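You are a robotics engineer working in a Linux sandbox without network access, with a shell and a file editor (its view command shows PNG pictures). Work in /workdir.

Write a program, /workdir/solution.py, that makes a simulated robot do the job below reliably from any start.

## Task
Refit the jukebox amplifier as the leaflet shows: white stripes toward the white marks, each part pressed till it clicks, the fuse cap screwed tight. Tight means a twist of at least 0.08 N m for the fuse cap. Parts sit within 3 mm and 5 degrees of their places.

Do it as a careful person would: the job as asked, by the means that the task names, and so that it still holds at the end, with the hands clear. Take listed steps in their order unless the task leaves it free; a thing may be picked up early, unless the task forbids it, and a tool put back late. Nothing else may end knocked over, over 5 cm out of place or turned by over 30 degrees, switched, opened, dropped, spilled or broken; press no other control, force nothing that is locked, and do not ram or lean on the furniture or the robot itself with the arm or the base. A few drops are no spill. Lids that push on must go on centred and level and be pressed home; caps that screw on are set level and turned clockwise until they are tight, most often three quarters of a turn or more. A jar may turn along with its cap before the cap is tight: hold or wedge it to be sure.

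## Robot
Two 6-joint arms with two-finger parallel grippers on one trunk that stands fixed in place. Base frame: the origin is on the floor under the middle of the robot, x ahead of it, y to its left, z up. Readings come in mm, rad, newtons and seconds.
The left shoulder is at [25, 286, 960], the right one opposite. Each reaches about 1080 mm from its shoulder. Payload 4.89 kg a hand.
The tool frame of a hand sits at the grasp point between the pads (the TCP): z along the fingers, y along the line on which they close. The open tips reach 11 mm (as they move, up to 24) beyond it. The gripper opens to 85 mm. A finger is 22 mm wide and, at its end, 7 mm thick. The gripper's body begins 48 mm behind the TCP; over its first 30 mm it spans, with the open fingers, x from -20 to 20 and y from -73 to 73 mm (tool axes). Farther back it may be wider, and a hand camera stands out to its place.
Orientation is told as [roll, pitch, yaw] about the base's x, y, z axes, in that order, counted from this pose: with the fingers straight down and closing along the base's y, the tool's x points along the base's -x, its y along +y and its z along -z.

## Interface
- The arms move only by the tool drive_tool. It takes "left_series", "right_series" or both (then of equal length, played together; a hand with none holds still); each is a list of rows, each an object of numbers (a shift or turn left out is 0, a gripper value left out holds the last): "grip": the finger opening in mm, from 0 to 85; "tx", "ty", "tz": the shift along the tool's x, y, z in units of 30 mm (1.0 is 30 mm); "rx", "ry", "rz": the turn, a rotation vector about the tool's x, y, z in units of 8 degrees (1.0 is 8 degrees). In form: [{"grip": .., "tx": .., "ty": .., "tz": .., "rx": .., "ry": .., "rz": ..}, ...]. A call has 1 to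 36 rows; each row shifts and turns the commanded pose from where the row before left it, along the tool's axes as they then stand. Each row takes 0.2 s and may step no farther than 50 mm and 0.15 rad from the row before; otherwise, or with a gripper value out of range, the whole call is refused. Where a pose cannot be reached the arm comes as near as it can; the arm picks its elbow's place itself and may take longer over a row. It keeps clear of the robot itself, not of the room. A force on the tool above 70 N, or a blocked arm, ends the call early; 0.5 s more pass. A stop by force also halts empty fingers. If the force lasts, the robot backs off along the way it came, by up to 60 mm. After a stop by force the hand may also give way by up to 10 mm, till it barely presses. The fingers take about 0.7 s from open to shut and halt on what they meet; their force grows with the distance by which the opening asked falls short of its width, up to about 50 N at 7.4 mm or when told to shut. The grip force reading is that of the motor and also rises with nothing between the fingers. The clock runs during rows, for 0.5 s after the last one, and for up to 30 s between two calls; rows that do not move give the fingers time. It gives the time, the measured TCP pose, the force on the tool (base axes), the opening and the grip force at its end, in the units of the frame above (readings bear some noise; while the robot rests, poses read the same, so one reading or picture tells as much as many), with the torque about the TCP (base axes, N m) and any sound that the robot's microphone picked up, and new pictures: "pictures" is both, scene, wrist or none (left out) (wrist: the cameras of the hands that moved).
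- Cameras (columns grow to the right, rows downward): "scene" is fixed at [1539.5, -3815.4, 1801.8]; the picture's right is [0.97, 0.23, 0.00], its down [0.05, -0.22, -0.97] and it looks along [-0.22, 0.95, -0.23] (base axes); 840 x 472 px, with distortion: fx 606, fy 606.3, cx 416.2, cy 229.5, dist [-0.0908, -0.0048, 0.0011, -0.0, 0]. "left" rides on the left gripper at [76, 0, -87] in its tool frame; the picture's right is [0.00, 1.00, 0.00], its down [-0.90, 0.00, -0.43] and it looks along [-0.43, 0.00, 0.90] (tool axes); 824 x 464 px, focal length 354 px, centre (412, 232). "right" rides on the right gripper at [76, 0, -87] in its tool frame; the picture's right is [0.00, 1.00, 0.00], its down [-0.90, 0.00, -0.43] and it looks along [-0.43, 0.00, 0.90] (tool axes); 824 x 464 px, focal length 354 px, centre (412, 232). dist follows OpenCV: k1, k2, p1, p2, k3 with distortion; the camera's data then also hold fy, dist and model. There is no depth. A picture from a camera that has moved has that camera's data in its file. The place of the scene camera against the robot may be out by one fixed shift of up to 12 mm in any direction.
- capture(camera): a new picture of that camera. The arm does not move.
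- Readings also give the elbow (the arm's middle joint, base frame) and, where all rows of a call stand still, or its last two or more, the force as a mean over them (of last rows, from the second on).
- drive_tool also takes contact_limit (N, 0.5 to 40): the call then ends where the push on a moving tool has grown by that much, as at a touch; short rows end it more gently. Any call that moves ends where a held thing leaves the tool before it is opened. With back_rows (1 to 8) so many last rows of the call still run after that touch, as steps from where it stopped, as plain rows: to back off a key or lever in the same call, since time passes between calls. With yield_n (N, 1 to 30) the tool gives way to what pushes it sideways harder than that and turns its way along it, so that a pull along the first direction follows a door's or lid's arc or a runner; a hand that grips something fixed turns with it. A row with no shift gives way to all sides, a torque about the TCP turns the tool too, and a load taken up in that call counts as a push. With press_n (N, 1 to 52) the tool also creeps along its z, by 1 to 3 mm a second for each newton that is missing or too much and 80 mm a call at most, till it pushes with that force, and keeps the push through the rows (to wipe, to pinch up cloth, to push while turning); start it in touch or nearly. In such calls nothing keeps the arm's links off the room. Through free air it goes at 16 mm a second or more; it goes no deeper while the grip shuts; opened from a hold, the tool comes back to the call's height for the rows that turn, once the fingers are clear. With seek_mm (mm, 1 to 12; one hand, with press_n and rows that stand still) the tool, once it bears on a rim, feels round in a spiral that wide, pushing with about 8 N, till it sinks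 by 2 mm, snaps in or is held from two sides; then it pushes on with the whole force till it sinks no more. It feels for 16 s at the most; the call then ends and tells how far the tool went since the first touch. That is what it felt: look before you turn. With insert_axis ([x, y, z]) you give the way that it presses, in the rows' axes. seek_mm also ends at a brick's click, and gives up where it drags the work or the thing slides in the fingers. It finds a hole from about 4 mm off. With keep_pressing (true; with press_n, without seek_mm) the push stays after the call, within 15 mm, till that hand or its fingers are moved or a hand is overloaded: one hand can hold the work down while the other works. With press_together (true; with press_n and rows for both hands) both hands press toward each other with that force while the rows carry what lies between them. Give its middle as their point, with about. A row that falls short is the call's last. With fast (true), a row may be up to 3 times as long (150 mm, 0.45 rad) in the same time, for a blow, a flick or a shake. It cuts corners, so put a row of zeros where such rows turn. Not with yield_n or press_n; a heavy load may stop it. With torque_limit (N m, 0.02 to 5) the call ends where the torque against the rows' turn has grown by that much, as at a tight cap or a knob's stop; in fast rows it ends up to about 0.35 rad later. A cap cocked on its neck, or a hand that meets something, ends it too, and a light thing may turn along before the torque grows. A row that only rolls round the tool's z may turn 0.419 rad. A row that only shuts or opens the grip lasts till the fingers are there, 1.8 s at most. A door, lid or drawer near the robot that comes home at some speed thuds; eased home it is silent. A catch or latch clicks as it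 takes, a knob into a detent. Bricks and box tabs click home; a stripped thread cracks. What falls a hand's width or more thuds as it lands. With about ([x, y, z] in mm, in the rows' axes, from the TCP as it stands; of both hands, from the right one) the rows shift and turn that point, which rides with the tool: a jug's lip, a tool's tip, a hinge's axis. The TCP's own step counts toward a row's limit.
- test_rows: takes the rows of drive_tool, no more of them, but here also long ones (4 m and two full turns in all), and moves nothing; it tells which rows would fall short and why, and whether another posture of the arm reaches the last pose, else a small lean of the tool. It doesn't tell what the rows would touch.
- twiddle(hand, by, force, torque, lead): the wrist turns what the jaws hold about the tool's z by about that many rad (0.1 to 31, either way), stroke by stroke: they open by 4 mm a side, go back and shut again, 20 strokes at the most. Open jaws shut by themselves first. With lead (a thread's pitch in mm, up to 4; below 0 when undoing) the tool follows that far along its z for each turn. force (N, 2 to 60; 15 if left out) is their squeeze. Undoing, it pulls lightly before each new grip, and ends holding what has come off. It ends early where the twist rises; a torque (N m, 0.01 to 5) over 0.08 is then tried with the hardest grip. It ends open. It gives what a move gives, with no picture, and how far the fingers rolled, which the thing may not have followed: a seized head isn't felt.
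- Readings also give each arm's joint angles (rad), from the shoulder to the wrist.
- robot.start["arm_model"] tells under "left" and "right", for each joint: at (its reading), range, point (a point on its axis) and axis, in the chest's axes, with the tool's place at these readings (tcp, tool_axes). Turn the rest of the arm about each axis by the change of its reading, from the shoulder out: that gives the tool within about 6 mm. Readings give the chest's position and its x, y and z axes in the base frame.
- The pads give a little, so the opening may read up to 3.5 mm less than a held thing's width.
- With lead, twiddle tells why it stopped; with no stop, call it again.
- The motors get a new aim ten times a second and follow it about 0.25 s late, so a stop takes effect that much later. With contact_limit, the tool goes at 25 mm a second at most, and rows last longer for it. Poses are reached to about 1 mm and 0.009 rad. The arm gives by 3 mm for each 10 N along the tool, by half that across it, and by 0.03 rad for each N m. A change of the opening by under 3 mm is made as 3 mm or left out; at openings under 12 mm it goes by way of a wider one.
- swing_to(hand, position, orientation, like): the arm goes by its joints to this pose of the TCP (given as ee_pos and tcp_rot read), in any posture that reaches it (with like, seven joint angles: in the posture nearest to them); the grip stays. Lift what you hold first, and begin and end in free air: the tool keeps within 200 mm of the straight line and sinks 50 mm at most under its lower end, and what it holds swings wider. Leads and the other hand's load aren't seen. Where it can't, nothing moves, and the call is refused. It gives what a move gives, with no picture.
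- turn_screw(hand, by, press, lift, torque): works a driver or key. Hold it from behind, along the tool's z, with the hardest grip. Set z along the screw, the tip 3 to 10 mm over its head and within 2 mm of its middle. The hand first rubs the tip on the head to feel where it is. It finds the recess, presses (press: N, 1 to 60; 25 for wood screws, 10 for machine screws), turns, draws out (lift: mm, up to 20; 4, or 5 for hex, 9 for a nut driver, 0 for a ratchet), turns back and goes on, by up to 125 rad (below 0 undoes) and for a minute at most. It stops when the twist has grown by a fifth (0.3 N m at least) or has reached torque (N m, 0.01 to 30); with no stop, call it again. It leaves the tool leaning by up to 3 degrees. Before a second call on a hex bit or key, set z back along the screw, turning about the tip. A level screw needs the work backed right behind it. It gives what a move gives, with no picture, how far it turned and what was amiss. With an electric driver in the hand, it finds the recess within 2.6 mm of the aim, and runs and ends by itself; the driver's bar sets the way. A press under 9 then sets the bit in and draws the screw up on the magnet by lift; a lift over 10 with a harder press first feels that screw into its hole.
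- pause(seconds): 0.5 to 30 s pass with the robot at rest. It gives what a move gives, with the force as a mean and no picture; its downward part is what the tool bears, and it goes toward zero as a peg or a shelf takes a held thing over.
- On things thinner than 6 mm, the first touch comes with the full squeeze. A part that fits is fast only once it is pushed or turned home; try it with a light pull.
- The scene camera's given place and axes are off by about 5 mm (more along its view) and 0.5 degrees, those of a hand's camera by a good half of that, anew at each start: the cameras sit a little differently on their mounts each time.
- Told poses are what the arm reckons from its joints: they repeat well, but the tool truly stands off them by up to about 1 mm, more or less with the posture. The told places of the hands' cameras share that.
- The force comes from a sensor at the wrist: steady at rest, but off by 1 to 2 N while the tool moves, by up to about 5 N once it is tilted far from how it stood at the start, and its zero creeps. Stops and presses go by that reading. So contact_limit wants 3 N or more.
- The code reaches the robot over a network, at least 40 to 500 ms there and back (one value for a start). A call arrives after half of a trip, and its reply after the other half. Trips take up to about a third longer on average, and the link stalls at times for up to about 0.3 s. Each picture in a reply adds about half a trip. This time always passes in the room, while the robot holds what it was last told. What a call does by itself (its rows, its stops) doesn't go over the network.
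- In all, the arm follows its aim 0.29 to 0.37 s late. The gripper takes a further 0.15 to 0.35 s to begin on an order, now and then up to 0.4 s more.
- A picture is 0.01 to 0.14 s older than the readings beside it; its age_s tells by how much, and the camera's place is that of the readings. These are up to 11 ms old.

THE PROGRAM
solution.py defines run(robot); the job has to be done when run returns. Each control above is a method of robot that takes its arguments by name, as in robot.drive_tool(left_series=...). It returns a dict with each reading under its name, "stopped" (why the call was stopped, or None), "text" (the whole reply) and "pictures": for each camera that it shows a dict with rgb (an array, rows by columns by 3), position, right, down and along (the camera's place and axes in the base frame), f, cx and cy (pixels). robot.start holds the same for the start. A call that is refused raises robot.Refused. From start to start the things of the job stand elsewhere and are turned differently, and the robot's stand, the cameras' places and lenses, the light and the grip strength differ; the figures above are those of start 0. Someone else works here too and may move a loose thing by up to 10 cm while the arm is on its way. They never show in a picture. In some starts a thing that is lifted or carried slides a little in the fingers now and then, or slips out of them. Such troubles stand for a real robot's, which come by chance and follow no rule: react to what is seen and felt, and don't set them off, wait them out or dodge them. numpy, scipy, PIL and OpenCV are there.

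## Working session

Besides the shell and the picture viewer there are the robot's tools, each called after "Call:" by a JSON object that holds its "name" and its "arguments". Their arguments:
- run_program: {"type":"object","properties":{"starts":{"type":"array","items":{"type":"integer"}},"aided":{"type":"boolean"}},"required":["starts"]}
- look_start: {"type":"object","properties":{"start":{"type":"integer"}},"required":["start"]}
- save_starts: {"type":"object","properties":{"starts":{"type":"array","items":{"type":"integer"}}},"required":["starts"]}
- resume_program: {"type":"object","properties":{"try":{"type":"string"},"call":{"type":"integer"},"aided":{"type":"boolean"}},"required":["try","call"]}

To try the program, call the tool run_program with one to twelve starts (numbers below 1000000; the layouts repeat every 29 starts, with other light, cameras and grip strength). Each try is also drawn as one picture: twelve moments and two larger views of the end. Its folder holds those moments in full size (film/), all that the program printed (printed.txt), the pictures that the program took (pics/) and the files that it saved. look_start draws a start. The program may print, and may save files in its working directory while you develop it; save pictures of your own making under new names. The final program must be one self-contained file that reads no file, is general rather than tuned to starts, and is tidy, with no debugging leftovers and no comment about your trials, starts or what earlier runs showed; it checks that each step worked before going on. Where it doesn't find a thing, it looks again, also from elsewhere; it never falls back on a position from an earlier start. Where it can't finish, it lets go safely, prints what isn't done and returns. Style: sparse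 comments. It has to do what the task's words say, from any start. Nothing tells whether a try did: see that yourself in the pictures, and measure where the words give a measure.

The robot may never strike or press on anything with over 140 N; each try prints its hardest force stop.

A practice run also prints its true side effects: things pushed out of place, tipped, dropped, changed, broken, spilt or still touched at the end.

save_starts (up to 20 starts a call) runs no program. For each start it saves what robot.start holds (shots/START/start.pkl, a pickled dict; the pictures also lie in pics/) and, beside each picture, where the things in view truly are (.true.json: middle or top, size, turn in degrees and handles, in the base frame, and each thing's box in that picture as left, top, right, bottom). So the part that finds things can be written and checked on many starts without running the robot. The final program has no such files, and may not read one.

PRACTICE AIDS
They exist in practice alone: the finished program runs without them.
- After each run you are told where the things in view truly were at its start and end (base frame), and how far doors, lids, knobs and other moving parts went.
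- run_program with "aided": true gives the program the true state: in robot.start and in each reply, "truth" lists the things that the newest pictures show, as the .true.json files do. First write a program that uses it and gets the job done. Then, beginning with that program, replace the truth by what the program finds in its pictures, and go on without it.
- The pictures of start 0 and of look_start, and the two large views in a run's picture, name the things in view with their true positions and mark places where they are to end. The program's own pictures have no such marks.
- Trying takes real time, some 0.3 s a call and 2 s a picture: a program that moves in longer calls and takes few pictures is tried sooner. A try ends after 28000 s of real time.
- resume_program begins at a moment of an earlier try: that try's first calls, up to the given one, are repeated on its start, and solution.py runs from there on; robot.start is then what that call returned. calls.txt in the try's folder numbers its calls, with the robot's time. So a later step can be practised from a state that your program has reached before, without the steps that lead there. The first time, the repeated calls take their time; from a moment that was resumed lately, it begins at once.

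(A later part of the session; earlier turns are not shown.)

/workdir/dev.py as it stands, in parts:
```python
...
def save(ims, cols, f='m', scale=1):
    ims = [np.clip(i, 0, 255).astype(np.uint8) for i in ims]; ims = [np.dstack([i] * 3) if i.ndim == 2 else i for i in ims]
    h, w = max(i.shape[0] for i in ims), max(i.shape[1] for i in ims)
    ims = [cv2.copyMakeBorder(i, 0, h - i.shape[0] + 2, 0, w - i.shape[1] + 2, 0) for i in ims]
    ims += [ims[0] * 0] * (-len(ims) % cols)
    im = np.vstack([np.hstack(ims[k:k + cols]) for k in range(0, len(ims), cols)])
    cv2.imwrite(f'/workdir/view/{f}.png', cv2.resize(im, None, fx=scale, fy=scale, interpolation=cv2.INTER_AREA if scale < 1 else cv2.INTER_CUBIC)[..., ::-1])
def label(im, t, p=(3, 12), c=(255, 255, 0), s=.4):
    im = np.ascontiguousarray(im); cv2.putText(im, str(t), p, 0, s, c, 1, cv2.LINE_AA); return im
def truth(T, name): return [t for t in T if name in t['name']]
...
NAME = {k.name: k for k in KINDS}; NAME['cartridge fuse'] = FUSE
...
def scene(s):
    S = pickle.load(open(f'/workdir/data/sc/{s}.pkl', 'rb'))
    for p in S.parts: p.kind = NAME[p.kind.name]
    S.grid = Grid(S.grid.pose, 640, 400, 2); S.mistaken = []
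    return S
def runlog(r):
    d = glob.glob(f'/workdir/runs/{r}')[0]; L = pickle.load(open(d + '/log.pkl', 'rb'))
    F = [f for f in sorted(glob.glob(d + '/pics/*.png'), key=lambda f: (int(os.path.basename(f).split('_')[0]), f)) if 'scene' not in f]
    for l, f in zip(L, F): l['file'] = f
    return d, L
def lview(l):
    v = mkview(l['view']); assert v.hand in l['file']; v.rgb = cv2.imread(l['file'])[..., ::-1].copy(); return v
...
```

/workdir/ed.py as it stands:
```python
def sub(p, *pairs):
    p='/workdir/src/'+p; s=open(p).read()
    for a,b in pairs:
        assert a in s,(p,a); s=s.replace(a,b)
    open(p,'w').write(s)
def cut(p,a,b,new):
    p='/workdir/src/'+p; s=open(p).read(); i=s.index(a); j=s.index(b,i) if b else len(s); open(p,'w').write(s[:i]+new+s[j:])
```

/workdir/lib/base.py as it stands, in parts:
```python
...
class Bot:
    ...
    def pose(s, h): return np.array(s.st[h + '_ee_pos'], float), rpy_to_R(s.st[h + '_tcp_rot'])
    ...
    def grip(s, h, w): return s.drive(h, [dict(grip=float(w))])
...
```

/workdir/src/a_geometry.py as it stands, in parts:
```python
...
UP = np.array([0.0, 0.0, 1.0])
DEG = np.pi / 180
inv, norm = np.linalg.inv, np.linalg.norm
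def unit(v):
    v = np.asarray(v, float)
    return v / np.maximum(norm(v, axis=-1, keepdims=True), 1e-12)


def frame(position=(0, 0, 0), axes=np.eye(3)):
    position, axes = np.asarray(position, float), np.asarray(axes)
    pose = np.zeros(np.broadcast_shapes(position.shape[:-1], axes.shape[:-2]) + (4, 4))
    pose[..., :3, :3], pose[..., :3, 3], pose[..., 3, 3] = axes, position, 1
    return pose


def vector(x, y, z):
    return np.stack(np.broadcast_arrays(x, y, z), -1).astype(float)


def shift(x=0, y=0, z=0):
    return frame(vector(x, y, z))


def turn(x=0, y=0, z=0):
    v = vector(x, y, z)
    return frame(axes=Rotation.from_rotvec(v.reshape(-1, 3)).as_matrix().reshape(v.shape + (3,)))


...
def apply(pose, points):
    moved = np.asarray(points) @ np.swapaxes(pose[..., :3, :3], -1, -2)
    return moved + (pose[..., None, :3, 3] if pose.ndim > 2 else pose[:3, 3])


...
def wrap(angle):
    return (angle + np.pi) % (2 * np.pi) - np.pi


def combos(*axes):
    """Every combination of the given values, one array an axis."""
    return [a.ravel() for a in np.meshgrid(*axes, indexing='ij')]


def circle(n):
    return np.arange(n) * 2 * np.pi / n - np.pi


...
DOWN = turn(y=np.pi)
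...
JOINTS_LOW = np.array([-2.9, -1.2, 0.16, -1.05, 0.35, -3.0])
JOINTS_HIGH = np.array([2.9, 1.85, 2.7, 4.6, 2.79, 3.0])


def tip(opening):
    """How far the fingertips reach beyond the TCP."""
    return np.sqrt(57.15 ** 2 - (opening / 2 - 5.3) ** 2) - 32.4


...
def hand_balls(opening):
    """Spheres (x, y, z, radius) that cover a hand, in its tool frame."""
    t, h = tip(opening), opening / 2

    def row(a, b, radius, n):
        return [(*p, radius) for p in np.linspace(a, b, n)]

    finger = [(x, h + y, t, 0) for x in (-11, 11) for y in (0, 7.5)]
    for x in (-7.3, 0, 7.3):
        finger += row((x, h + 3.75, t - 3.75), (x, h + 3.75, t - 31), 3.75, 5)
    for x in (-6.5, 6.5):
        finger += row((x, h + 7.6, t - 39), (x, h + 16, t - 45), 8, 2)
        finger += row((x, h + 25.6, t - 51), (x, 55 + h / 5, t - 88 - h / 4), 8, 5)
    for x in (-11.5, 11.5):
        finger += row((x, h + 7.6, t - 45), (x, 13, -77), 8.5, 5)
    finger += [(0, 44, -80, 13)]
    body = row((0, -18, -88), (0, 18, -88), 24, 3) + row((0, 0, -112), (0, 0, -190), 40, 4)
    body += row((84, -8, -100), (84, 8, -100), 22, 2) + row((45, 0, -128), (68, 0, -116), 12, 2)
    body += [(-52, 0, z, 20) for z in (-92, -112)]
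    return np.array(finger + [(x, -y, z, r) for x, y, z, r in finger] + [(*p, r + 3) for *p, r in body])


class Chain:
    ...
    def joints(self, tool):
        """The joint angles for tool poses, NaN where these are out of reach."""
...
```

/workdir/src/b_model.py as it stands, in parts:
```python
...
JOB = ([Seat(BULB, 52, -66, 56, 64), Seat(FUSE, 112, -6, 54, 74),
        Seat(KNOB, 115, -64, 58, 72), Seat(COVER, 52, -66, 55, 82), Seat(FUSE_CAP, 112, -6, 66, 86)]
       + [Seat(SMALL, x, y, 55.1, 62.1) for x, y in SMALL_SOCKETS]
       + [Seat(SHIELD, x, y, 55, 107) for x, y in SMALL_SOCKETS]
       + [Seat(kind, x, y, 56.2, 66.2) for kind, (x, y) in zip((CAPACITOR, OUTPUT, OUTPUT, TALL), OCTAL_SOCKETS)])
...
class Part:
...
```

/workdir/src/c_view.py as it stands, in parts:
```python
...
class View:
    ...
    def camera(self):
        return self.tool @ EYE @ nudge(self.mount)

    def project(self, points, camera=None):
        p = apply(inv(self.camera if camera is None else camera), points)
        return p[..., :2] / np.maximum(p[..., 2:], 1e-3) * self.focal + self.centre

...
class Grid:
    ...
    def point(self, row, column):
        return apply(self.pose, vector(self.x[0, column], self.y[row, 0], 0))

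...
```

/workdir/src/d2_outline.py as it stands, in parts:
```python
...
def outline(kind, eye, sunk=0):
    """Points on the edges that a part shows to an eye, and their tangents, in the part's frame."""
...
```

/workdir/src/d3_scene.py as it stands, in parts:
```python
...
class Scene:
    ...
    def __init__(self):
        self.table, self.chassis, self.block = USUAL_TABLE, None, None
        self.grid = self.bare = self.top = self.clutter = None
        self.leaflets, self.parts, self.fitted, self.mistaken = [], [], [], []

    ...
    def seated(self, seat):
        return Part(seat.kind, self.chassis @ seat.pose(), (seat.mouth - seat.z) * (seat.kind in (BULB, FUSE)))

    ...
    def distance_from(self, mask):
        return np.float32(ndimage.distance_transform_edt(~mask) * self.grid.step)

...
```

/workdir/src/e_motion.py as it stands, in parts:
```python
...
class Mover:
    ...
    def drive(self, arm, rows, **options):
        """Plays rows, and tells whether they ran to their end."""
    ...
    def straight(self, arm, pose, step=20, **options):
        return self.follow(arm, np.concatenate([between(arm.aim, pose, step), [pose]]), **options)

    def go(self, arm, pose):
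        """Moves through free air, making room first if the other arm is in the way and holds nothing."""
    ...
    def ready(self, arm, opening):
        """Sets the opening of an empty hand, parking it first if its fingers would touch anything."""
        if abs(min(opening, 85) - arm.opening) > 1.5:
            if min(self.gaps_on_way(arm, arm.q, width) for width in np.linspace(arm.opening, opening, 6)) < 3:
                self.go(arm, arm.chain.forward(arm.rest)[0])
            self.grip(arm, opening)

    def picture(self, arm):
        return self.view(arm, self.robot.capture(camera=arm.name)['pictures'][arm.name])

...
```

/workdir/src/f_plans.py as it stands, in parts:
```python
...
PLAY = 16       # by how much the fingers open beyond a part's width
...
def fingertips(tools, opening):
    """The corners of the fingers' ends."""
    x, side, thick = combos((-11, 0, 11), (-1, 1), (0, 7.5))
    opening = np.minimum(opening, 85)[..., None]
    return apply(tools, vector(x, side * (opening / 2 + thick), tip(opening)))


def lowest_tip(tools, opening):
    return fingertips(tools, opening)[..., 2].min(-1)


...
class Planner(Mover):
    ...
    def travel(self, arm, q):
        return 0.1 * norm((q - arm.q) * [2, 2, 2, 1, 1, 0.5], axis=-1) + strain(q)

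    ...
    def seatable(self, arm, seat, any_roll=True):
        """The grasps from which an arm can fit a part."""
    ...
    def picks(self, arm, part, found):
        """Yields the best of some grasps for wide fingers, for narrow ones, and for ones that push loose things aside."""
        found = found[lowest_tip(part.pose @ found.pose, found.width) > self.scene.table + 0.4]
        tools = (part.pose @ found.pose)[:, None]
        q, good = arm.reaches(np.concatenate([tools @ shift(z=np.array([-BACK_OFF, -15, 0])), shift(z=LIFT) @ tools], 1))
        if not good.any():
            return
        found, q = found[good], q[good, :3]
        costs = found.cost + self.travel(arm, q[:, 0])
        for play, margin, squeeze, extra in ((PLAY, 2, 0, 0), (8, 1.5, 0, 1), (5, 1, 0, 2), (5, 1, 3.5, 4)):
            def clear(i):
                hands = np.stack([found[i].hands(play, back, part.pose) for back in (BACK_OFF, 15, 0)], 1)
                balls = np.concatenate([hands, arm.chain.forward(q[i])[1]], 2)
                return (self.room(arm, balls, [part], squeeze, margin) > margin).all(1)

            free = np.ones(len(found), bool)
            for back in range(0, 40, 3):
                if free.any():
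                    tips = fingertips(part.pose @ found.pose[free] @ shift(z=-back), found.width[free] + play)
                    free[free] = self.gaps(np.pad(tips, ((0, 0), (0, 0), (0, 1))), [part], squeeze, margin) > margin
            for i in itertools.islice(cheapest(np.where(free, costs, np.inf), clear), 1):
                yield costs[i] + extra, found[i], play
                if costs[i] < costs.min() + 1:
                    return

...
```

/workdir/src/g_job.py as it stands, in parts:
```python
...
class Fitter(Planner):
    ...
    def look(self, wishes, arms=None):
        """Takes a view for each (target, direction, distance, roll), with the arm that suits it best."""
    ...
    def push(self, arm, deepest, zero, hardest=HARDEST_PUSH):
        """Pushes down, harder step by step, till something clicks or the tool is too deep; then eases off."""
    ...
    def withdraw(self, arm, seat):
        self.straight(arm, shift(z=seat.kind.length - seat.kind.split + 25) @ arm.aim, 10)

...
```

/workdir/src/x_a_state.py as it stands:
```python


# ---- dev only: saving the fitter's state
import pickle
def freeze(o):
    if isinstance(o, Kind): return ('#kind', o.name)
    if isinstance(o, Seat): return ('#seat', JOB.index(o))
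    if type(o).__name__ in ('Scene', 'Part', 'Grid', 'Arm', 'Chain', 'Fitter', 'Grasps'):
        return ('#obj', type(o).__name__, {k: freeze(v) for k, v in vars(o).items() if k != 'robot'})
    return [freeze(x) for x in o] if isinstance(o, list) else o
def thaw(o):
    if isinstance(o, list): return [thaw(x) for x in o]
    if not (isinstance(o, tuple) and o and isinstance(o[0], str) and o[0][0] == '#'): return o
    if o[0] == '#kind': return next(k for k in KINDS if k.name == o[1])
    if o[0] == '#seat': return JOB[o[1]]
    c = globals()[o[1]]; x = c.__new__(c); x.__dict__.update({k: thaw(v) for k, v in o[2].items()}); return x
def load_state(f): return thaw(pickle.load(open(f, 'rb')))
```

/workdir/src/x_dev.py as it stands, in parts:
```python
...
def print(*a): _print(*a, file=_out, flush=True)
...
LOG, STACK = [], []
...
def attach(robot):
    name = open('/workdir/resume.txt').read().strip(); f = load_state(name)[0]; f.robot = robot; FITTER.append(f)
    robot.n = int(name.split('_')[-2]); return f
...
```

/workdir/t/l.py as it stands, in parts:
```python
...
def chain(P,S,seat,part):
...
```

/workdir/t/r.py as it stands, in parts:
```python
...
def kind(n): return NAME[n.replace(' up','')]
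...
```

```bash
cd /workdir && cat exp.sh; ls exp; ls runs/034_start14/*.pkl; cat > exp/tips.py <<'E'

def resumed(robot):
    f = attach(robot); arm = f.arms[0]; sc = f.scene
    room = sc.distance_from(~sc.bare); best = None
    rows, cols = np.nonzero(room > 55); pts = sc.grid.point(rows, cols)
    spot = pts[np.abs(norm((pts - arm.chain.base)[:, :2], axis=1) - 520).argmin()]; print(spot, sc.table)
    for opening in (0, 30):
      f.ready(arm, opening)
      for lean, pitch in ((0, 0), (15, 0), (-15, 0), (30, 0), (-30, 0), (45, 0), (0, 20), (0, -20), (0, -40), (20, -20)) if opening == 0 else ((0, 0), (20, 0)):
        for yaw in (0, 90, -90, 180):
            tool = turn(z=yaw * DEG) @ turn(x=lean * DEG) @ turn(y=pitch * DEG) @ DOWN
            tips = fingertips(tool, np.zeros(1) + opening)[0]
            tool = frame(spot - tips[tips[:, 2].argmin()]) @ tool
            try: f.go(arm, shift(z=12) @ tool); break
            except Failed: pass
        else: continue
        f.drive(arm, [{}] * 2); zero = arm.force
        f.straight(arm, shift(z=-8) @ tool, 1, contact_limit=3)
        out = [(round(lowest_tip(arm.measured, np.array([arm.opening]))[0] - 730, 1), round((arm.force - zero)[2], 1))]
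        for _ in range(2):
            f.straight(arm, shift(z=-2) @ arm.aim, 1); f.drive(arm, [{}] * 2)
            out.append((round(lowest_tip(arm.measured, np.array([arm.opening]))[0] - 730, 1), round((arm.force - zero)[2], 1)))
        print('TIP', opening, lean, pitch, yaw, [tuple(map(float, o)) for o in out], arm.opening)
        f.straight(arm, shift(z=40) @ tool)
E
ls runs/034_start14/state_0041_fit.pkl | sed 's#^#/workdir/#' > resume.txt; bash exp.sh tips
```

```text
cd /workdir; cat src/[a-x]*_*.py exp/base.py exp/$1.py > solution.py; python -m py_compile solution.py
base.py
cap.py
map.py
runs/034_start14/log.pkl
runs/034_start14/state_0041_fit.pkl
```

Call:
{"name": "resume_program", "arguments": {"try": "034_start14", "call": 41, "aided": true}}

```text
start 14: the program ran to its end; ended at 271 s after 102 calls; force stops 0; side effects: none; picture: runs/035_start14/film.png
truly, at the start (base frame, mm): amplifier chassis middle [741.0, 76.0, 787.0], turned -45.0 degrees; cartridge fuse middle [793.0, -194.0, 750.0], turned -45.0 degrees; small valve middle [1033.0, -170.0, 740.0], turned -10.0 degrees; valve shield middle [621.0, -123.0, 744.0], turned -112.0 degrees; small valve middle [964.0, -110.0, 740.0], turned -33.0 degrees; valve shield middle [613.0, 323.0, 744.0], turned 153.0 degrees; small valve middle [943.0, -324.0, 740.0], turned 71.0 degrees; valve shield middle [529.0, 36.0, 744.0], turned 36.0 degrees; capacitor middle [786.0, -312.0, 747.0], turned -130.0 degrees; tall valve middle [918.0, -147.0, 791.0], turned -75.0 degrees; output valve middle [672.0, -214.0, 746.0], turned -176.0 degrees; fuse cap middle [593.0, -17.0, 742.0], turned 124.0 degrees; pilot bulb middle [770.0, -228.0, 735.0], turned 140.0 degrees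; lamp cover middle [418.0, 102.0, 741.0], turned 125.0 degrees; volume knob middle [495.0, 132.0, 740.0], turned 80.0 degrees; valve block middle [875.0, -190.0, 739.0], turned -45.0 degrees
truly, at the end (base frame, mm): amplifier chassis middle [741.0, 76.0, 787.0], turned -45.0 degrees; cartridge fuse middle [793.0, -194.0, 750.0], turned -45.0 degrees; valve shield middle [621.0, -123.0, 744.0], turned -112.0 degrees; valve shield middle [613.0, 323.0, 744.0], turned 153.0 degrees; small valve middle [943.0, -324.0, 740.0], turned 71.0 degrees; valve shield middle [529.0, 36.0, 744.0], turned 36.0 degrees; capacitor middle [786.0, -312.0, 747.0], turned -130.0 degrees; tall valve middle [918.0, -147.0, 791.0], turned -75.0 degrees; output valve middle [672.0, -214.0, 746.0], turned -176.0 degrees; fuse cap middle [593.0, -17.0, 742.0], turned 124.0 degrees; pilot bulb middle [770.0, -228.0, 735.0], turned 140.0 degrees; lamp cover middle [418.0, 102.0, 741.0], turned 125.0 degrees; volume knob middle [495.0, 132.0, 740.0], turned 80.0 degrees; amplifier leaflet middle [939.0, 215.0, 863.0], turned -45.0 degrees
fitted 0
```

```bash
cd /workdir && grep -E "TIP|Trace|Error" runs/035_start14/trace.txt; head -3 runs/035_start14/trace.txt | cut -c1-200
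```

```text
TIP 0 0 0 0 [(-1.0, -0.5), (-1.0, 4.5), (-1.1, 10.0)] 0.0
TIP 0 15 0 0 [(-2.0, 0.2), (-1.9, 4.9), (-2.0, 10.6)] 0.0
TIP 0 -15 0 0 [(-1.8, 0.9), (-1.8, 5.8), (-1.9, 11.2)] 0.0
TIP 0 30 0 0 [(-2.5, -0.1), (-2.6, 4.7), (-2.6, 10.9)] 0.0
TIP 0 -30 0 0 [(-2.6, 0.8), (-2.6, 6.0), (-2.7, 11.7)] 0.0
TIP 0 45 0 0 [(-2.8, -0.2), (-2.8, 5.6), (-2.9, 11.7)] 0.0
TIP 0 0 20 0 [(-1.1, 1.0), (-1.1, 6.7), (-1.1, 12.2)] 0.0
TIP 0 0 -20 0 [(-0.7, 0.1), (-0.8, 4.9), (-0.8, 9.7)] 0.0
TIP 0 0 -40 0 [(-0.8, 0.3), (-0.9, 5.1), (-0.9, 10.1)] 0.0
TIP 0 20 -20 0 [(-2.1, 0.9), (-2.1, 5.7), (-2.2, 10.9)] 0.0
TIP 30 0 0 0 [(-0.9, 1.5), (-1.0, 6.5), (-0.9, 11.8)] 29.9
TIP 30 20 0 0 [(-1.7, 0.3), (-2.0, 4.2), (-2.2, 7.7)] 30.2
[543.9 229.5 730.2] 730.2083149242463
   #45 l {'contact_limit': 3} z 753.5 F [-0.1, -0.1, 0.9] w 0.0   stopped in row 17 (left hand): the force on the tool changed by as much as was asked; the commanded pose now lies on the row's line, a
TIP 0 0 0 0 [(-1.0, -0.5), (-1.0, 4.5), (-1.1, 10.0)] 0.0
```

```bash
cd /workdir
python - <<'E'
from ed import *
sub('a_geometry.py',("""def tip(opening):""","""FINGER_END = np.array([(x, y, z) for x in (-11, 0, 11) for y, z in ((0, 0), (4, 0), (7.5, -3.5))])


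def tip(opening):"""),
("""    finger = [(x, h + y, t, 0) for x in (-11, 11) for y in (0, 7.5)]
""","""    finger = [(x, h + y, t + z, 0) for x, y, z in FINGER_END]
"""),("""JOINTS_HIGH = np.array([2.9, 1.85, 2.7, 4.6, 2.79, 3.0])


FINGER_END""","""JOINTS_HIGH = np.array([2.9, 1.85, 2.7, 4.6, 2.79, 3.0])
FINGER_END"""))
sub('f_plans.py',("""    x, side, thick = combos((-11, 0, 11), (-1, 1), (0, 7.5))
    opening = np.minimum(opening, 85)[..., None]
    return apply(tools, vector(x, side * (opening / 2 + thick), tip(opening)))
""","""    opening = np.minimum(opening, 85)[..., None]
    corners = FINGER_END + vector(0, opening / 2, tip(opening))
    return apply(tools, np.concatenate([corners, corners * [1, -1, 1]], -2))
"""),
("""        for play, margin, squeeze, extra in ((PLAY, 2, 0, 0), (8, 1.5, 0, 1), (5, 1, 0, 2), (5, 1, 3.5, 4)):
""","""        wary = 1.5 * sum(norm(place - part.centre) < 10 for place in self.scene.bumps)
        for play, margin, squeeze, extra in np.add(((PLAY, 2, 0, 0), (8, 1.5, 0, 1), (5, 1, 0, 2), (5, 1, 3.5, 4)), (0, wary, 0, 0)):
"""))
sub('d3_scene.py',("self.leaflets, self.parts, self.fitted, self.mistaken = [], [], [], []","self.leaflets, self.parts, self.fitted = [], [], []\n        self.mistaken, self.bumps = [], []    # parts that proved false, and places where the fingers met something"))
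E
grep -n "hands(0)\[:, -14:\]" src/*.py
cat > t/k.py <<'E'
from dev import *
class A: pass
ims=[]
for r in sys.argv[1:]:
  d,L=runlog(r)
  for i,hv in enumerate(L):
    if hv['tag'][-1:]==('lower',) and NAME[list(hv['loads'].values())[0][0]].keyed and L[i-1]['tag'][-1]=='inspect':
        h,(k,p,w)=list(hv['loads'].items())[0]; a=A(); a.name=h; a.load=Part(NAME[k],p); v=lview(L[i-1])
        held=v.tools[h]@p
        P=hv['view']['tools'][h]@p; t=min(truth(hv['truth'],k),key=lambda t:norm(t['centre']-P[:3,3]))
        e=wrap(np.arctan2(P[1,0],P[0,0])+np.pi/2-t['yaw']*DEG)
        c=v.project(apply(held,[0,0,22])); z=4; M=np.array([[z,0,z*(50-c[0])],[0,z,z*(50-c[1])]])
        im=cv2.warpAffine(v.rgb,M,(100*z,)*2,flags=cv2.INTER_CUBIC)
        for q,col in (([17,0,12],(255,0,0)),([17,0,27],(255,0,0)),([17*np.cos(e),-17*np.sin(e),12],(0,255,0)),([0,16,19],(0,0,255)),([0,-16,19],(0,0,255))):
            cv2.circle(im,np.int32(M@[*v.project(apply(held,q)),1]+.5),2,col,-1)
        ims.append(label(im,'%s %s %.1f'%(r[9:],k,e/DEG)))
save(ims[:12],4,scale=.85)
E
./py t/k.py 034_start28 034_start7 034_start20
```

```text
src/f_plans.py:54:    found = found[gap_to_balls(found.hands(0)[:, -14:], kind.balls()) > 2]
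```

View /workdir/view/m.png

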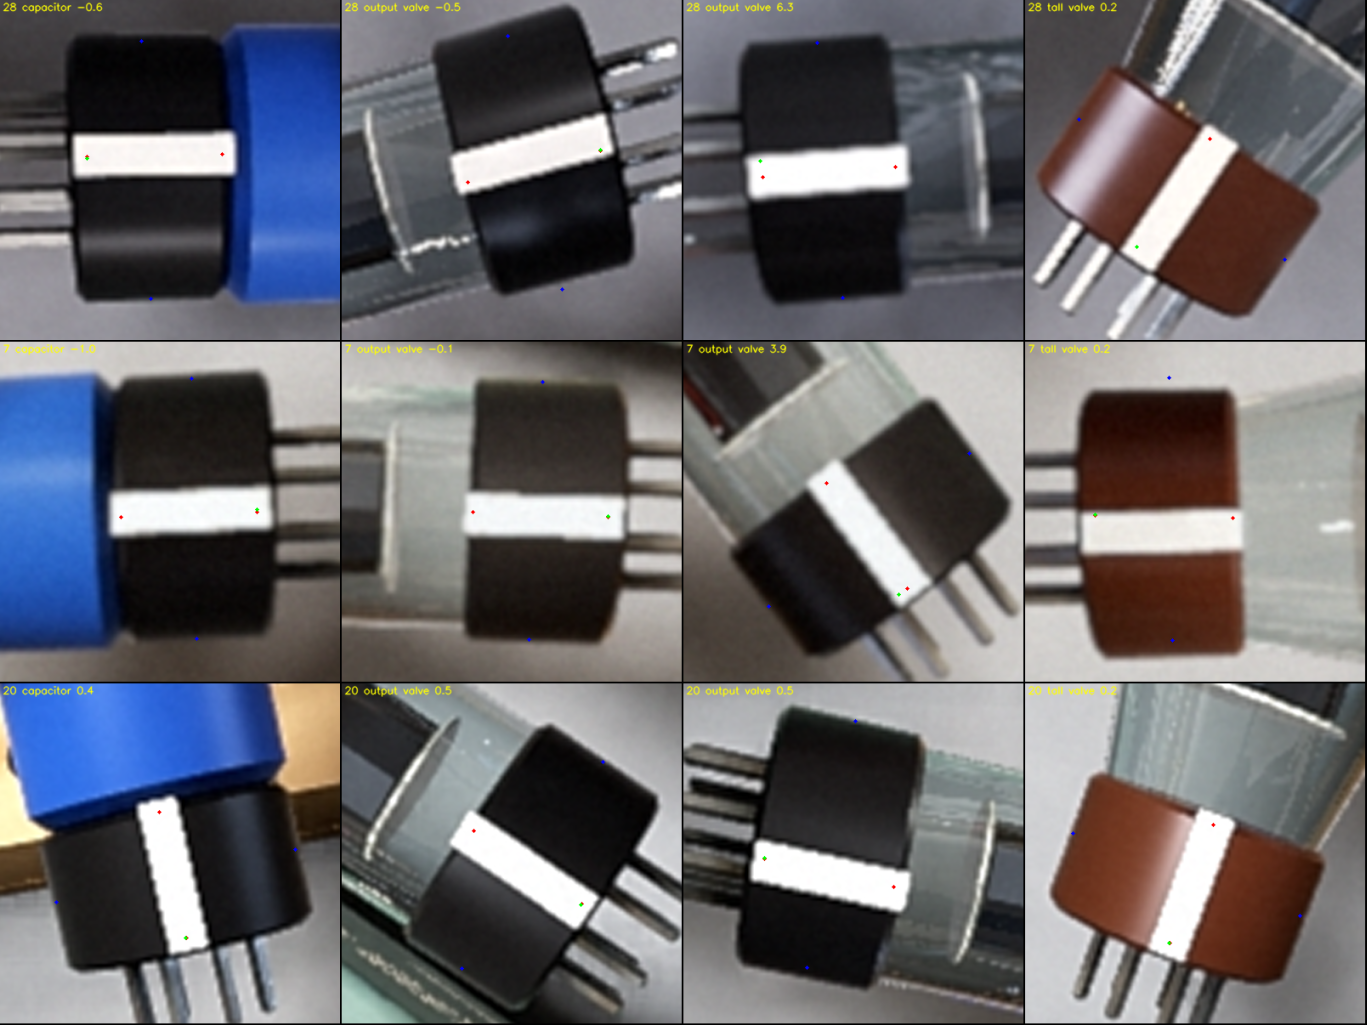

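```bash
cd /workdir && for s in 28 7; do grep -n -B22 "===== output valve" runs/034_start$s/trace.txt | tail -17 | cut -c1-160; done; cat > t/s.py <<'E'
from dev import *
for r in ('034_start28','034_start7'):
  d,L=runlog(r)
  for l in L:
    if l['seat']==13 and l['loads'] and l['tag'][-1] in('inspect','lower'):
        h,(k,p,w)=list(l['loads'].items())[0]; P=l['view']['tools'][h]@p; c=apply(P,[0,0,44])
        T=truth(l['truth'],k)
        if T:
            t=min(T,key=lambda t:norm(t['centre']-c)); print(l['n'],l['tag'][-1],l['view']['hand'],t['centre'],t['yaw'],t['tilt'],'est',c,Rotation.from_matrix((P@turn(z=np.pi/2))[:3,:3]).as_euler('xyz')/DEG)
E
./py t/s.py
```

```text
193- lower #652-658 1s z 1.5 F [ 0.1  0.1 -0.6]
194-   #661 l {} z 868.8 F [-3.9, 0.5, 24.8] w 29.6 snap  None
195- push #659-663 0s z -0.8 F [ 2.4 -0.5  6.8]
196:fit #601-665 21s ===== output valve
197- locate #666-676 0s 0.45 err [0.  0.3 0.1] tilt 0/0 yaw -47/-2.0
198- plan_pick #677-676 0s c 0.1 right p0 s55 w30 play 16
199-    still 0.46 err [0.  0.3 0.1] tilt 0/0 yaw -47/-2.0
200- hold #681-681 0s right w 30.0 foot [-0.4 -0.  78.5] axis [ -0.2   0.  -57.3]
201-    fit_held 0.64 moved [ 0.1 -0.1  0.4] err [-0.6 -0.4 -0.4] tilt 46/46 yaw -63/-27.0
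202-    stripe -0.4
203- inspect #683-697 2s right w 30.0 foot [-0.5 -0.2 78.9] axis [  0.1   0.1 -57.3]
204-    sockets [ 0.3 -0.1] err [-0.1  0.3 -0.2] tilt 0/0 yaw -140/-56.0
205-   #702 r {'contact_limit': 3.5} z 866.7 F [-0.8, -0.7, -1.2] w 29.6    the force on the tool changed by as much as 
206- lower #698-702 1s z 1.5 F [-0.8 -0.7 -1.2]
207-   #705 r {} z 864.4 F [-5.7, -3.7, 21.4] w 29.6 snap  None
208- push #703-707 0s z -0.7 F [-0.1 -0.5  7.6]
209:fit #666-709 4s ===== output valve
202:fit #624-685 7s ===== output valve
203- locate #686-691 1s 0.55 err [-1.1 -0.2 -0.3] tilt 90/91 yaw -139/-78.0
204- plan_pick #692-691 0s c 1.1 right p90 s27 w32 play 16
205-    still 0.58 err [-1.1 -0.2 -0.3] tilt 90/91 yaw -139/-78.0
206- hold #699-699 0s right w 32.7 foot [-26.6  -0.   12.7] axis [57.3  0.  -0.1]
207-    fit_held 0.76 moved [ 0.1 -0.1 -0.1] err [-0.3  0.8  0.7] tilt 49/50 yaw 95/-153.0
208-  hold #708-708 0s left w 30.0 foot [ 0.9 -0.  81.8] axis [ -0.4   0.  -57.3]
209- hand_over #701-710 1s 
210-    fit_held 0.70 moved [-0.2  0.3  1. ] err [ 0.1 -0.6 -0.1] tilt 49/49 yaw 40/147.0
211-    stripe -0.9
212- inspect #711-725 2s left w 30.0 foot [ 1.1  0.5 82.8] axis [ -0.9  -0.2 -57.3]
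213-    sockets [-0.  -0.1] err [-0.2 -0.7 -0.7] tilt 0/0 yaw -135/-49.0
214-   #730 l {'contact_limit': 3.5} z 869.3 F [0.2, 0.2, 0.2] w 29.7    the force on the tool changed by as much as 
215- lower #726-730 0s z -0.3 F [0.2 0.2 0.2]
216-   #733 l {} z 868.3 F [-5.3, 4.2, 25.6] w 29.7 snap  None
217- push #731-735 0s z -1.3 F [-0.1 -0.6  8.3]
218:fit #686-737 6s ===== output valve
687 inspect left [671.0, 346.0, 851.0] 59.0 46 est [670.62 345.12 851.48] [-34.11 -33.6  117.26]
689 inspect left [671.0, 347.0, 852.0] 152.0 46 est [670.52 346.11 852.47] [ -38.77   27.37 -173.63]
691 inspect left [671.0, 347.0, 852.0] -124.0 47 est [670.4  345.76 851.72] [ 33.02  34.52 -64.63]
693 inspect left [671.0, 346.0, 852.0] -27.0 46 est [670.36 345.21 851.75] [ 38.81 -27.73   6.48]
694 inspect right [671.0, 346.0, 852.0] -27.0 46 est [670.36 345.21 851.75] [ 38.81 -27.73   6.48]
696 inspect left [671.0, 347.0, 852.0] 152.0 46 est [670.96 346.12 852.01] [-46.27  -4.22 152.27]
699 lower right [798.0, 60.0, 915.0] -56.0 0 est [797.95  60.35 914.81] [ -0.11  -0.05 -49.67]
715 inspect right [568.0, -132.0, 864.0] -138.0 48 est [ 567.46 -131.63  865.09] [  45.65  -16.   -139.02]
717 inspect right [567.0, -131.0, 864.0] -34.0 47 est [ 566.41 -130.97  864.87] [-21.98 -43.23 -34.39]
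719 inspect right [567.0, -132.0, 864.0] 40.0 47 est [ 566.17 -131.69  865.18] [-45.37  16.54  40.03]
721 inspect right [567.0, -132.0, 865.0] 147.0 49 est [ 567.11 -131.81  865.65] [ 22.56  44.1  146.16]
722 inspect left [567.0, -132.0, 865.0] 147.0 49 est [ 567.11 -131.81  865.65] [ 22.56  44.1  146.16]
724 inspect right [567.0, -132.0, 865.0] 29.0 47 est [ 566.84 -132.17  864.59] [-47.45   5.58  29.31]
727 lower left [749.0, -43.0, 915.0] -49.0 0 est [748.84 -43.7  914.31] [ -0.13   0.33 -45.08]
```

```bash
cd /workdir && cat exp/base.py; ls runs/034_start28/state_07*; cat > exp/twist.py <<'E'

def resumed(robot):
    f = attach(robot); arm = f.arms[1]; sc = f.scene; sc.bumps = []
    seat = JOB[13]
    def report(tag):
        f.picture(arm); t = min([t for t in robot.truth if 'output' in t['name']], key=lambda t: norm(t['centre'] - sc.seated(seat).centre))
        c = [t for t in robot.truth if 'chassis' in t['name']]
        print(tag, t['centre'], t['yaw'], t['tilt'], c and (c[0]['centre'], c[0]['yaw']), 'F', arm.force, 'T', (arm.torque * 100).round(), 'rot %.1f' % (np.arctan2(*arm.measured[1::-1, 0]) / DEG), 'z %.1f' % arm.measured[2, 3])
    sc.fitted = JOB[:13]
    g = f.seatable(arm, seat, False); g = g[g.pose[:, 2, 2] < -0.999]; home = sc.chassis @ seat.pose()
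    g = g[int(np.argmin(g.cost + f.travel(arm, arm.chain.joints(home @ g.pose))))]
    tool = home @ g.pose
    sc.fitted = JOB[:14]
    f.ready(arm, g.width + 8); f.go(arm, shift(z=60) @ tool); f.straight(arm, tool, 8, contact_limit=6); report('open')
    f.grip(arm, 0); report('shut')
    for k in range(3):
        f.straight(arm, arm.aim @ turn(z=-2 * DEG)); f.drive(arm, [{}] * 2); report('twist')
    f.grip(arm, g.width + 8); f.drive(arm, [{}] * 4); report('released')
    f.grip(arm, 0)
    for k in range(6):
        f.straight(arm, shift(z=3) @ arm.aim, 2); report('pull')
        if f.pops: break
    f.straight(arm, arm.aim @ turn(z=-3 * DEG)); report('turned')
    f.straight(arm, shift(z=-1) @ frame(tool[:3, 3], arm.aim[:3, :3]), 3, contact_limit=3.5); report('down')
    f.push(arm, tool[2, 3] - 4, np.zeros(3)); report('pushed')
    f.grip(arm, g.width + 8); f.withdraw(arm, seat); report('end')
E
echo /workdir/runs/034_start28/state_0709_fit.pkl > resume.txt; bash exp.sh twist
```

```text
runs/034_start28/state_0709_fit.pkl
```

Call:
{"name": "resume_program", "arguments": {"try": "034_start28", "call": 709, "aided": true}}

```text
start 28: the program ran to its end; ended at 1631 s after 34 calls; force stops 0; side effects: none; picture: runs/036_start28/film.png
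truly, at the start (base frame, mm): amplifier chassis middle [775.0, 86.0, 787.0], turned -50.0 degrees; cartridge fuse middle [798.0, -194.0, 750.0], turned -47.0 degrees; small valve middle [570.0, -36.0, 740.0], turned 67.0 degrees; valve shield middle [684.0, -58.0, 744.0], turned 46.0 degrees; small valve middle [998.0, -163.0, 740.0], turned 11.0 degrees; valve shield middle [547.0, 87.0, 744.0], turned -65.0 degrees; small valve middle [738.0, -107.0, 740.0], turned -99.0 degrees; valve shield middle [415.0, 82.0, 744.0], turned 16.0 degrees; capacitor middle [623.0, -90.0, 747.0], turned -135.0 degrees; tall valve middle [726.0, -260.0, 750.0], turned 99.0 degrees; output valve middle [878.0, -100.0, 782.0], turned -2.0 degrees; output valve middle [996.0, -34.0, 746.0], turned 28.0 degrees; fuse cap middle [582.0, 353.0, 742.0], turned -146.0 degrees; pilot bulb middle [779.0, -341.0, 735.0], turned 112.0 degrees; lamp cover middle [577.0, 220.0, 741.0], turned 97.0 degrees; volume knob middle [579.0, -140.0, 740.0], turned 152.0 degrees
truly, at the end (base frame, mm): amplifier chassis middle [775.0, 86.0, 787.0], turned -50.0 degrees; cartridge fuse middle [843.0, -4.0, 800.0], turned -64.0 degrees; small valve middle [649.0, 136.0, 811.0], turned -180.0 degrees; valve shield middle [649.0, 136.0, 815.0], turned -120.0 degrees; small valve middle [720.0, 52.0, 811.0], turned 110.0 degrees; valve shield middle [684.0, 94.0, 815.0], turned -100.0 degrees; small valve middle [684.0, 94.0, 811.0], turned -34.0 degrees; valve shield middle [720.0, 52.0, 815.0], turned -115.0 degrees; capacitor middle [827.0, 130.0, 825.0], turned -49.0 degrees; tall valve middle [735.0, -258.0, 750.0], turned 22.0 degrees; output valve middle [798.0, 59.0, 830.0], turned -47.0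 degrees; output valve middle [752.0, 112.0, 830.0], turned -49.0 degrees; fuse cap middle [843.0, -4.0, 809.0], turned -57.0 degrees; lamp cover middle [758.0, 3.0, 804.0], turned 128.0 degrees; volume knob middle [800.0, -44.0, 798.0], turned 18.0 degrees; amplifier leaflet middle [925.0, 254.0, 863.0], turned -45.0 degrees
fitted 14
```

```bash
cd /workdir; cut -c1-190 runs/036_start28/trace.txt
```

```text
open [798.0, 59.0, 830.0] -56.0 0 ([775.0, 86.0, 787.0], -50.0) F [-0.1 -0.6 -0.7] T [11. -3.  4.] rot 55.2 z 866.5
shut [798.0, 59.0, 830.0] -56.0 0 ([775.0, 86.0, 787.0], -50.0) F [ 0.5 -0.5 -0.5] T [13.  9.  3.] rot 55.2 z 865.6
   #715 r {} z 865.5 F [0.2, -1.0, 0.4] w 30.0 pop  None
twist [798.0, 59.0, 830.0] -54.0 0 ([775.0, 86.0, 787.0], -50.0) F [ 0.2 -1.2  0. ] T [22.  4.  5.] rot 57.3 z 865.5
twist [798.0, 59.0, 830.0] -52.0 0 ([775.0, 86.0, 787.0], -50.0) F [ 0.  -1.2 -0.2] T [19.  0.  5.] rot 59.0 z 865.5
twist [798.0, 59.0, 830.0] -50.0 0 ([775.0, 86.0, 787.0], -50.0) F [-0.5 -0.2 -0.1] T [ 2. -8.  3.] rot 61.1 z 865.5
   #724 r {} z 865.5 F [-0.3, -0.1, 0.0] w 38.4 snap  None
released [798.0, 59.0, 830.0] -50.0 0 ([775.0, 86.0, 787.0], -50.0) F [-0.2  0.   0.1] T [ 0. -4.  3.] rot 61.1 z 865.5
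pull [798.0, 59.0, 830.0] -50.0 0 ([775.0, 86.0, 787.0], -50.0) F [-0.4  0.3 -7.9] T [-2. -5.  3.] rot 61.1 z 865.6
   #730 r {} z 869.2 F [0.3, -0.2, -0.8] w 30.0 pop  None
turned [798.0, 59.0, 833.0] -47.0 0 ([775.0, 86.0, 787.0], -50.0) F [ 0.3 -0.2 -0.8] T [6. 3. 3.] rot 64.3 z 869.2
   #732 r {'contact_limit': 3.5} z 867.1 F [-0.2, 0.0, -0.7] w 30.0   stopped in row 3 (right hand): the force on the tool changed by as much as was asked; the commanded pose now lies on the
down [798.0, 59.0, 831.0] -47.0 0 ([775.0, 86.0, 787.0], -50.0) F [-0.2  0.  -0.7] T [ 3. -3.  3.] rot 64.3 z 867.1
   #736 r {} z 865.9 F [-5.5, -3.6, 23.3] w 30.0 snap  None
push #734-739 0s z -0.4 F [-1.  -0.8  8. ]
pushed [798.0, 59.0, 830.0] -47.0 0 ([775.0, 86.0, 787.0], -50.0) F [-1.  -0.8  8. ] T [ 7. -3.  6.] rot 64.3 z 865.9
end [798.0, 59.0, 830.0] -47.0 0 ([775.0, 86.0, 787.0], -50.0) F [-0.4 -0.5 -0.8] T [ 8. -6.  3.] rot 64.3 z 920.1
cpu 2 clock 1630.5
```

```bash
cd /workdir
cat runs/03[34]*/trace.txt | grep -oE "w [0-9.]+ [a-z, ]+ " | cut -d' ' -f3- | sort | uniq -c | sort -rn | head; for d in runs/03[34]*; do echo -n "$(grep -c snap $d/trace.txt)/$(grep -c '=====' $d/trace.txt) "; done
cat > exp/front.py <<'E'

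def resumed(robot):
    f = attach(robot); sc = f.scene; sc.bumps = []
    STACK.append('front')
    for seat in JOB[11:14]:
        part = sc.seated(seat); STACK.append(JOB.index(seat))
        for arm in f.arms:
            for side, lean in ((0, 0.55), (-0.5, 0.55), (0.5, 0.55), (0, 0.9)):
                f.look([(apply(part.pose, [16, 0, 19]), -lean * (part.pose @ turn(z=side))[:3, 0] - UP, 150, None)], [arm])
        STACK.pop()
E
bash exp.sh front
```

```text
    580 foot 
    228    the force on the tool changed by as much as 
    162 snap  
     28   
     19   stopped in row 
     14   the twist at the wrist rose to the torque asked 
      1 pop, pop  
13/15 5/7 0/0 13/15 13/15 13/15 13/15 13/15 13/15 0/0 13/15 13/15 5/7 13/15 9/11 13/15 
```

Call:
{"name": "resume_program", "arguments": {"try": "034_start28", "call": 709, "aided": true}}

```text
start 28: the program ran to its end; ended at 1724 s after 61 calls; force stops 0; side effects: none; picture: runs/037_start28/film.png
truly, at the start (base frame, mm): amplifier chassis middle [775.0, 86.0, 787.0], turned -50.0 degrees; cartridge fuse middle [798.0, -194.0, 750.0], turned -47.0 degrees; small valve middle [570.0, -36.0, 740.0], turned 67.0 degrees; valve shield middle [684.0, -58.0, 744.0], turned 46.0 degrees; small valve middle [998.0, -163.0, 740.0], turned 11.0 degrees; valve shield middle [547.0, 87.0, 744.0], turned -65.0 degrees; small valve middle [738.0, -107.0, 740.0], turned -99.0 degrees; valve shield middle [415.0, 82.0, 744.0], turned 16.0 degrees; capacitor middle [623.0, -90.0, 747.0], turned -135.0 degrees; tall valve middle [726.0, -260.0, 750.0], turned 99.0 degrees; output valve middle [878.0, -100.0, 782.0], turned -2.0 degrees; output valve middle [996.0, -34.0, 746.0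], turned 28.0 degrees; fuse cap middle [582.0, 353.0, 742.0], turned -146.0 degrees; pilot bulb middle [779.0, -341.0, 735.0], turned 112.0 degrees; lamp cover middle [577.0, 220.0, 741.0], turned 97.0 degrees; volume knob middle [579.0, -140.0, 740.0], turned 152.0 degrees
truly, at the end (base frame, mm): amplifier chassis middle [775.0, 86.0, 787.0], turned -50.0 degrees; valve shield middle [649.0, 136.0, 815.0], turned -120.0 degrees; small valve middle [720.0, 52.0, 811.0], turned 110.0 degrees; valve shield middle [684.0, 94.0, 815.0], turned -100.0 degrees; valve shield middle [720.0, 52.0, 815.0], turned -115.0 degrees; capacitor middle [827.0, 130.0, 825.0], turned -49.0 degrees; tall valve middle [735.0, -258.0, 750.0], turned 22.0 degrees; output valve middle [798.0, 59.0, 830.0], turned -56.0 degrees; output valve middle [752.0, 112.0, 830.0], turned -49.0 degrees; fuse cap middle [843.0, -4.0, 809.0], turned -57.0 degrees; lamp cover middle [758.0, 3.0, 804.0], turned 128.0 degrees; volume knob middle [800.0, -44.0, 798.0], turned 18.0 degrees; valve block middle [881.0, -192.0, 739.0], turned -47.0 degrees; amplifier leaflet middle [925.0, 254.0, 863.0], turned -45.0 degrees; window wheel middle [1068.0, -283.0, 741.0], turned 15.0 degrees
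fitted 14
```

```bash
cd /workdir && cat > t/u.py <<'E'
from dev import *
def fronts(r,state):
    d,L=runlog(r); f=load_state(state)[0]; out=[]
    F=sorted([x for x in glob.glob(d+'/pics/*.png') if 'scene' not in x],key=lambda x:int(os.path.basename(x).split('_')[0]))[-len(L):]
    for l,fn in zip(L,F):
        l['file']=fn; seat=JOB[l['tag'][1]]; part=f.scene.seated(seat)
        t=min(truth(l['truth'],seat.kind.name),key=lambda t:norm(t['centre']-part.centre))
        out.append((lview(l),part,wrap(t['yaw']*DEG-np.arctan2(*f.scene.chassis[1::-1,0]))))
    return out
def crop(v,p,half=55,z=2):
    c=v.project(p); M=np.array([[z,0,z*(half-c[0])],[0,z,z*(half-c[1])]]); return cv2.warpAffine(v.rgb,M,(2*half*z,)*2,flags=cv2.INTER_CUBIC),M
if __name__=='__main__':
    ims=[]
    for v,part,e in fronts('037_start28','runs/034_start28/state_0709_fit.pkl'):
        im,M=crop(v,apply(part.pose,[5,0,22]))
        for p in v.project(apply(part.pose,outline(part.kind,apply(inv(part.pose),v.camera[:3,3]))[0])): cv2.circle(im,np.int32(M@[*p,1]+.5),0,(0,255,0),-1)
        eye=apply(inv(part.pose),v.camera[:3,3])-[16,0,19]
        ims.append(label(im,'%.1f az%.0f t%.0f d%.0f'%(e/DEG,np.arctan2(eye[1],eye[0])/DEG,np.arccos(unit(eye)[2])/DEG,norm(eye)),c=(255,0,0)))
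    save(ims,6)
E
./py t/u.py
```

```text
(no output)
```

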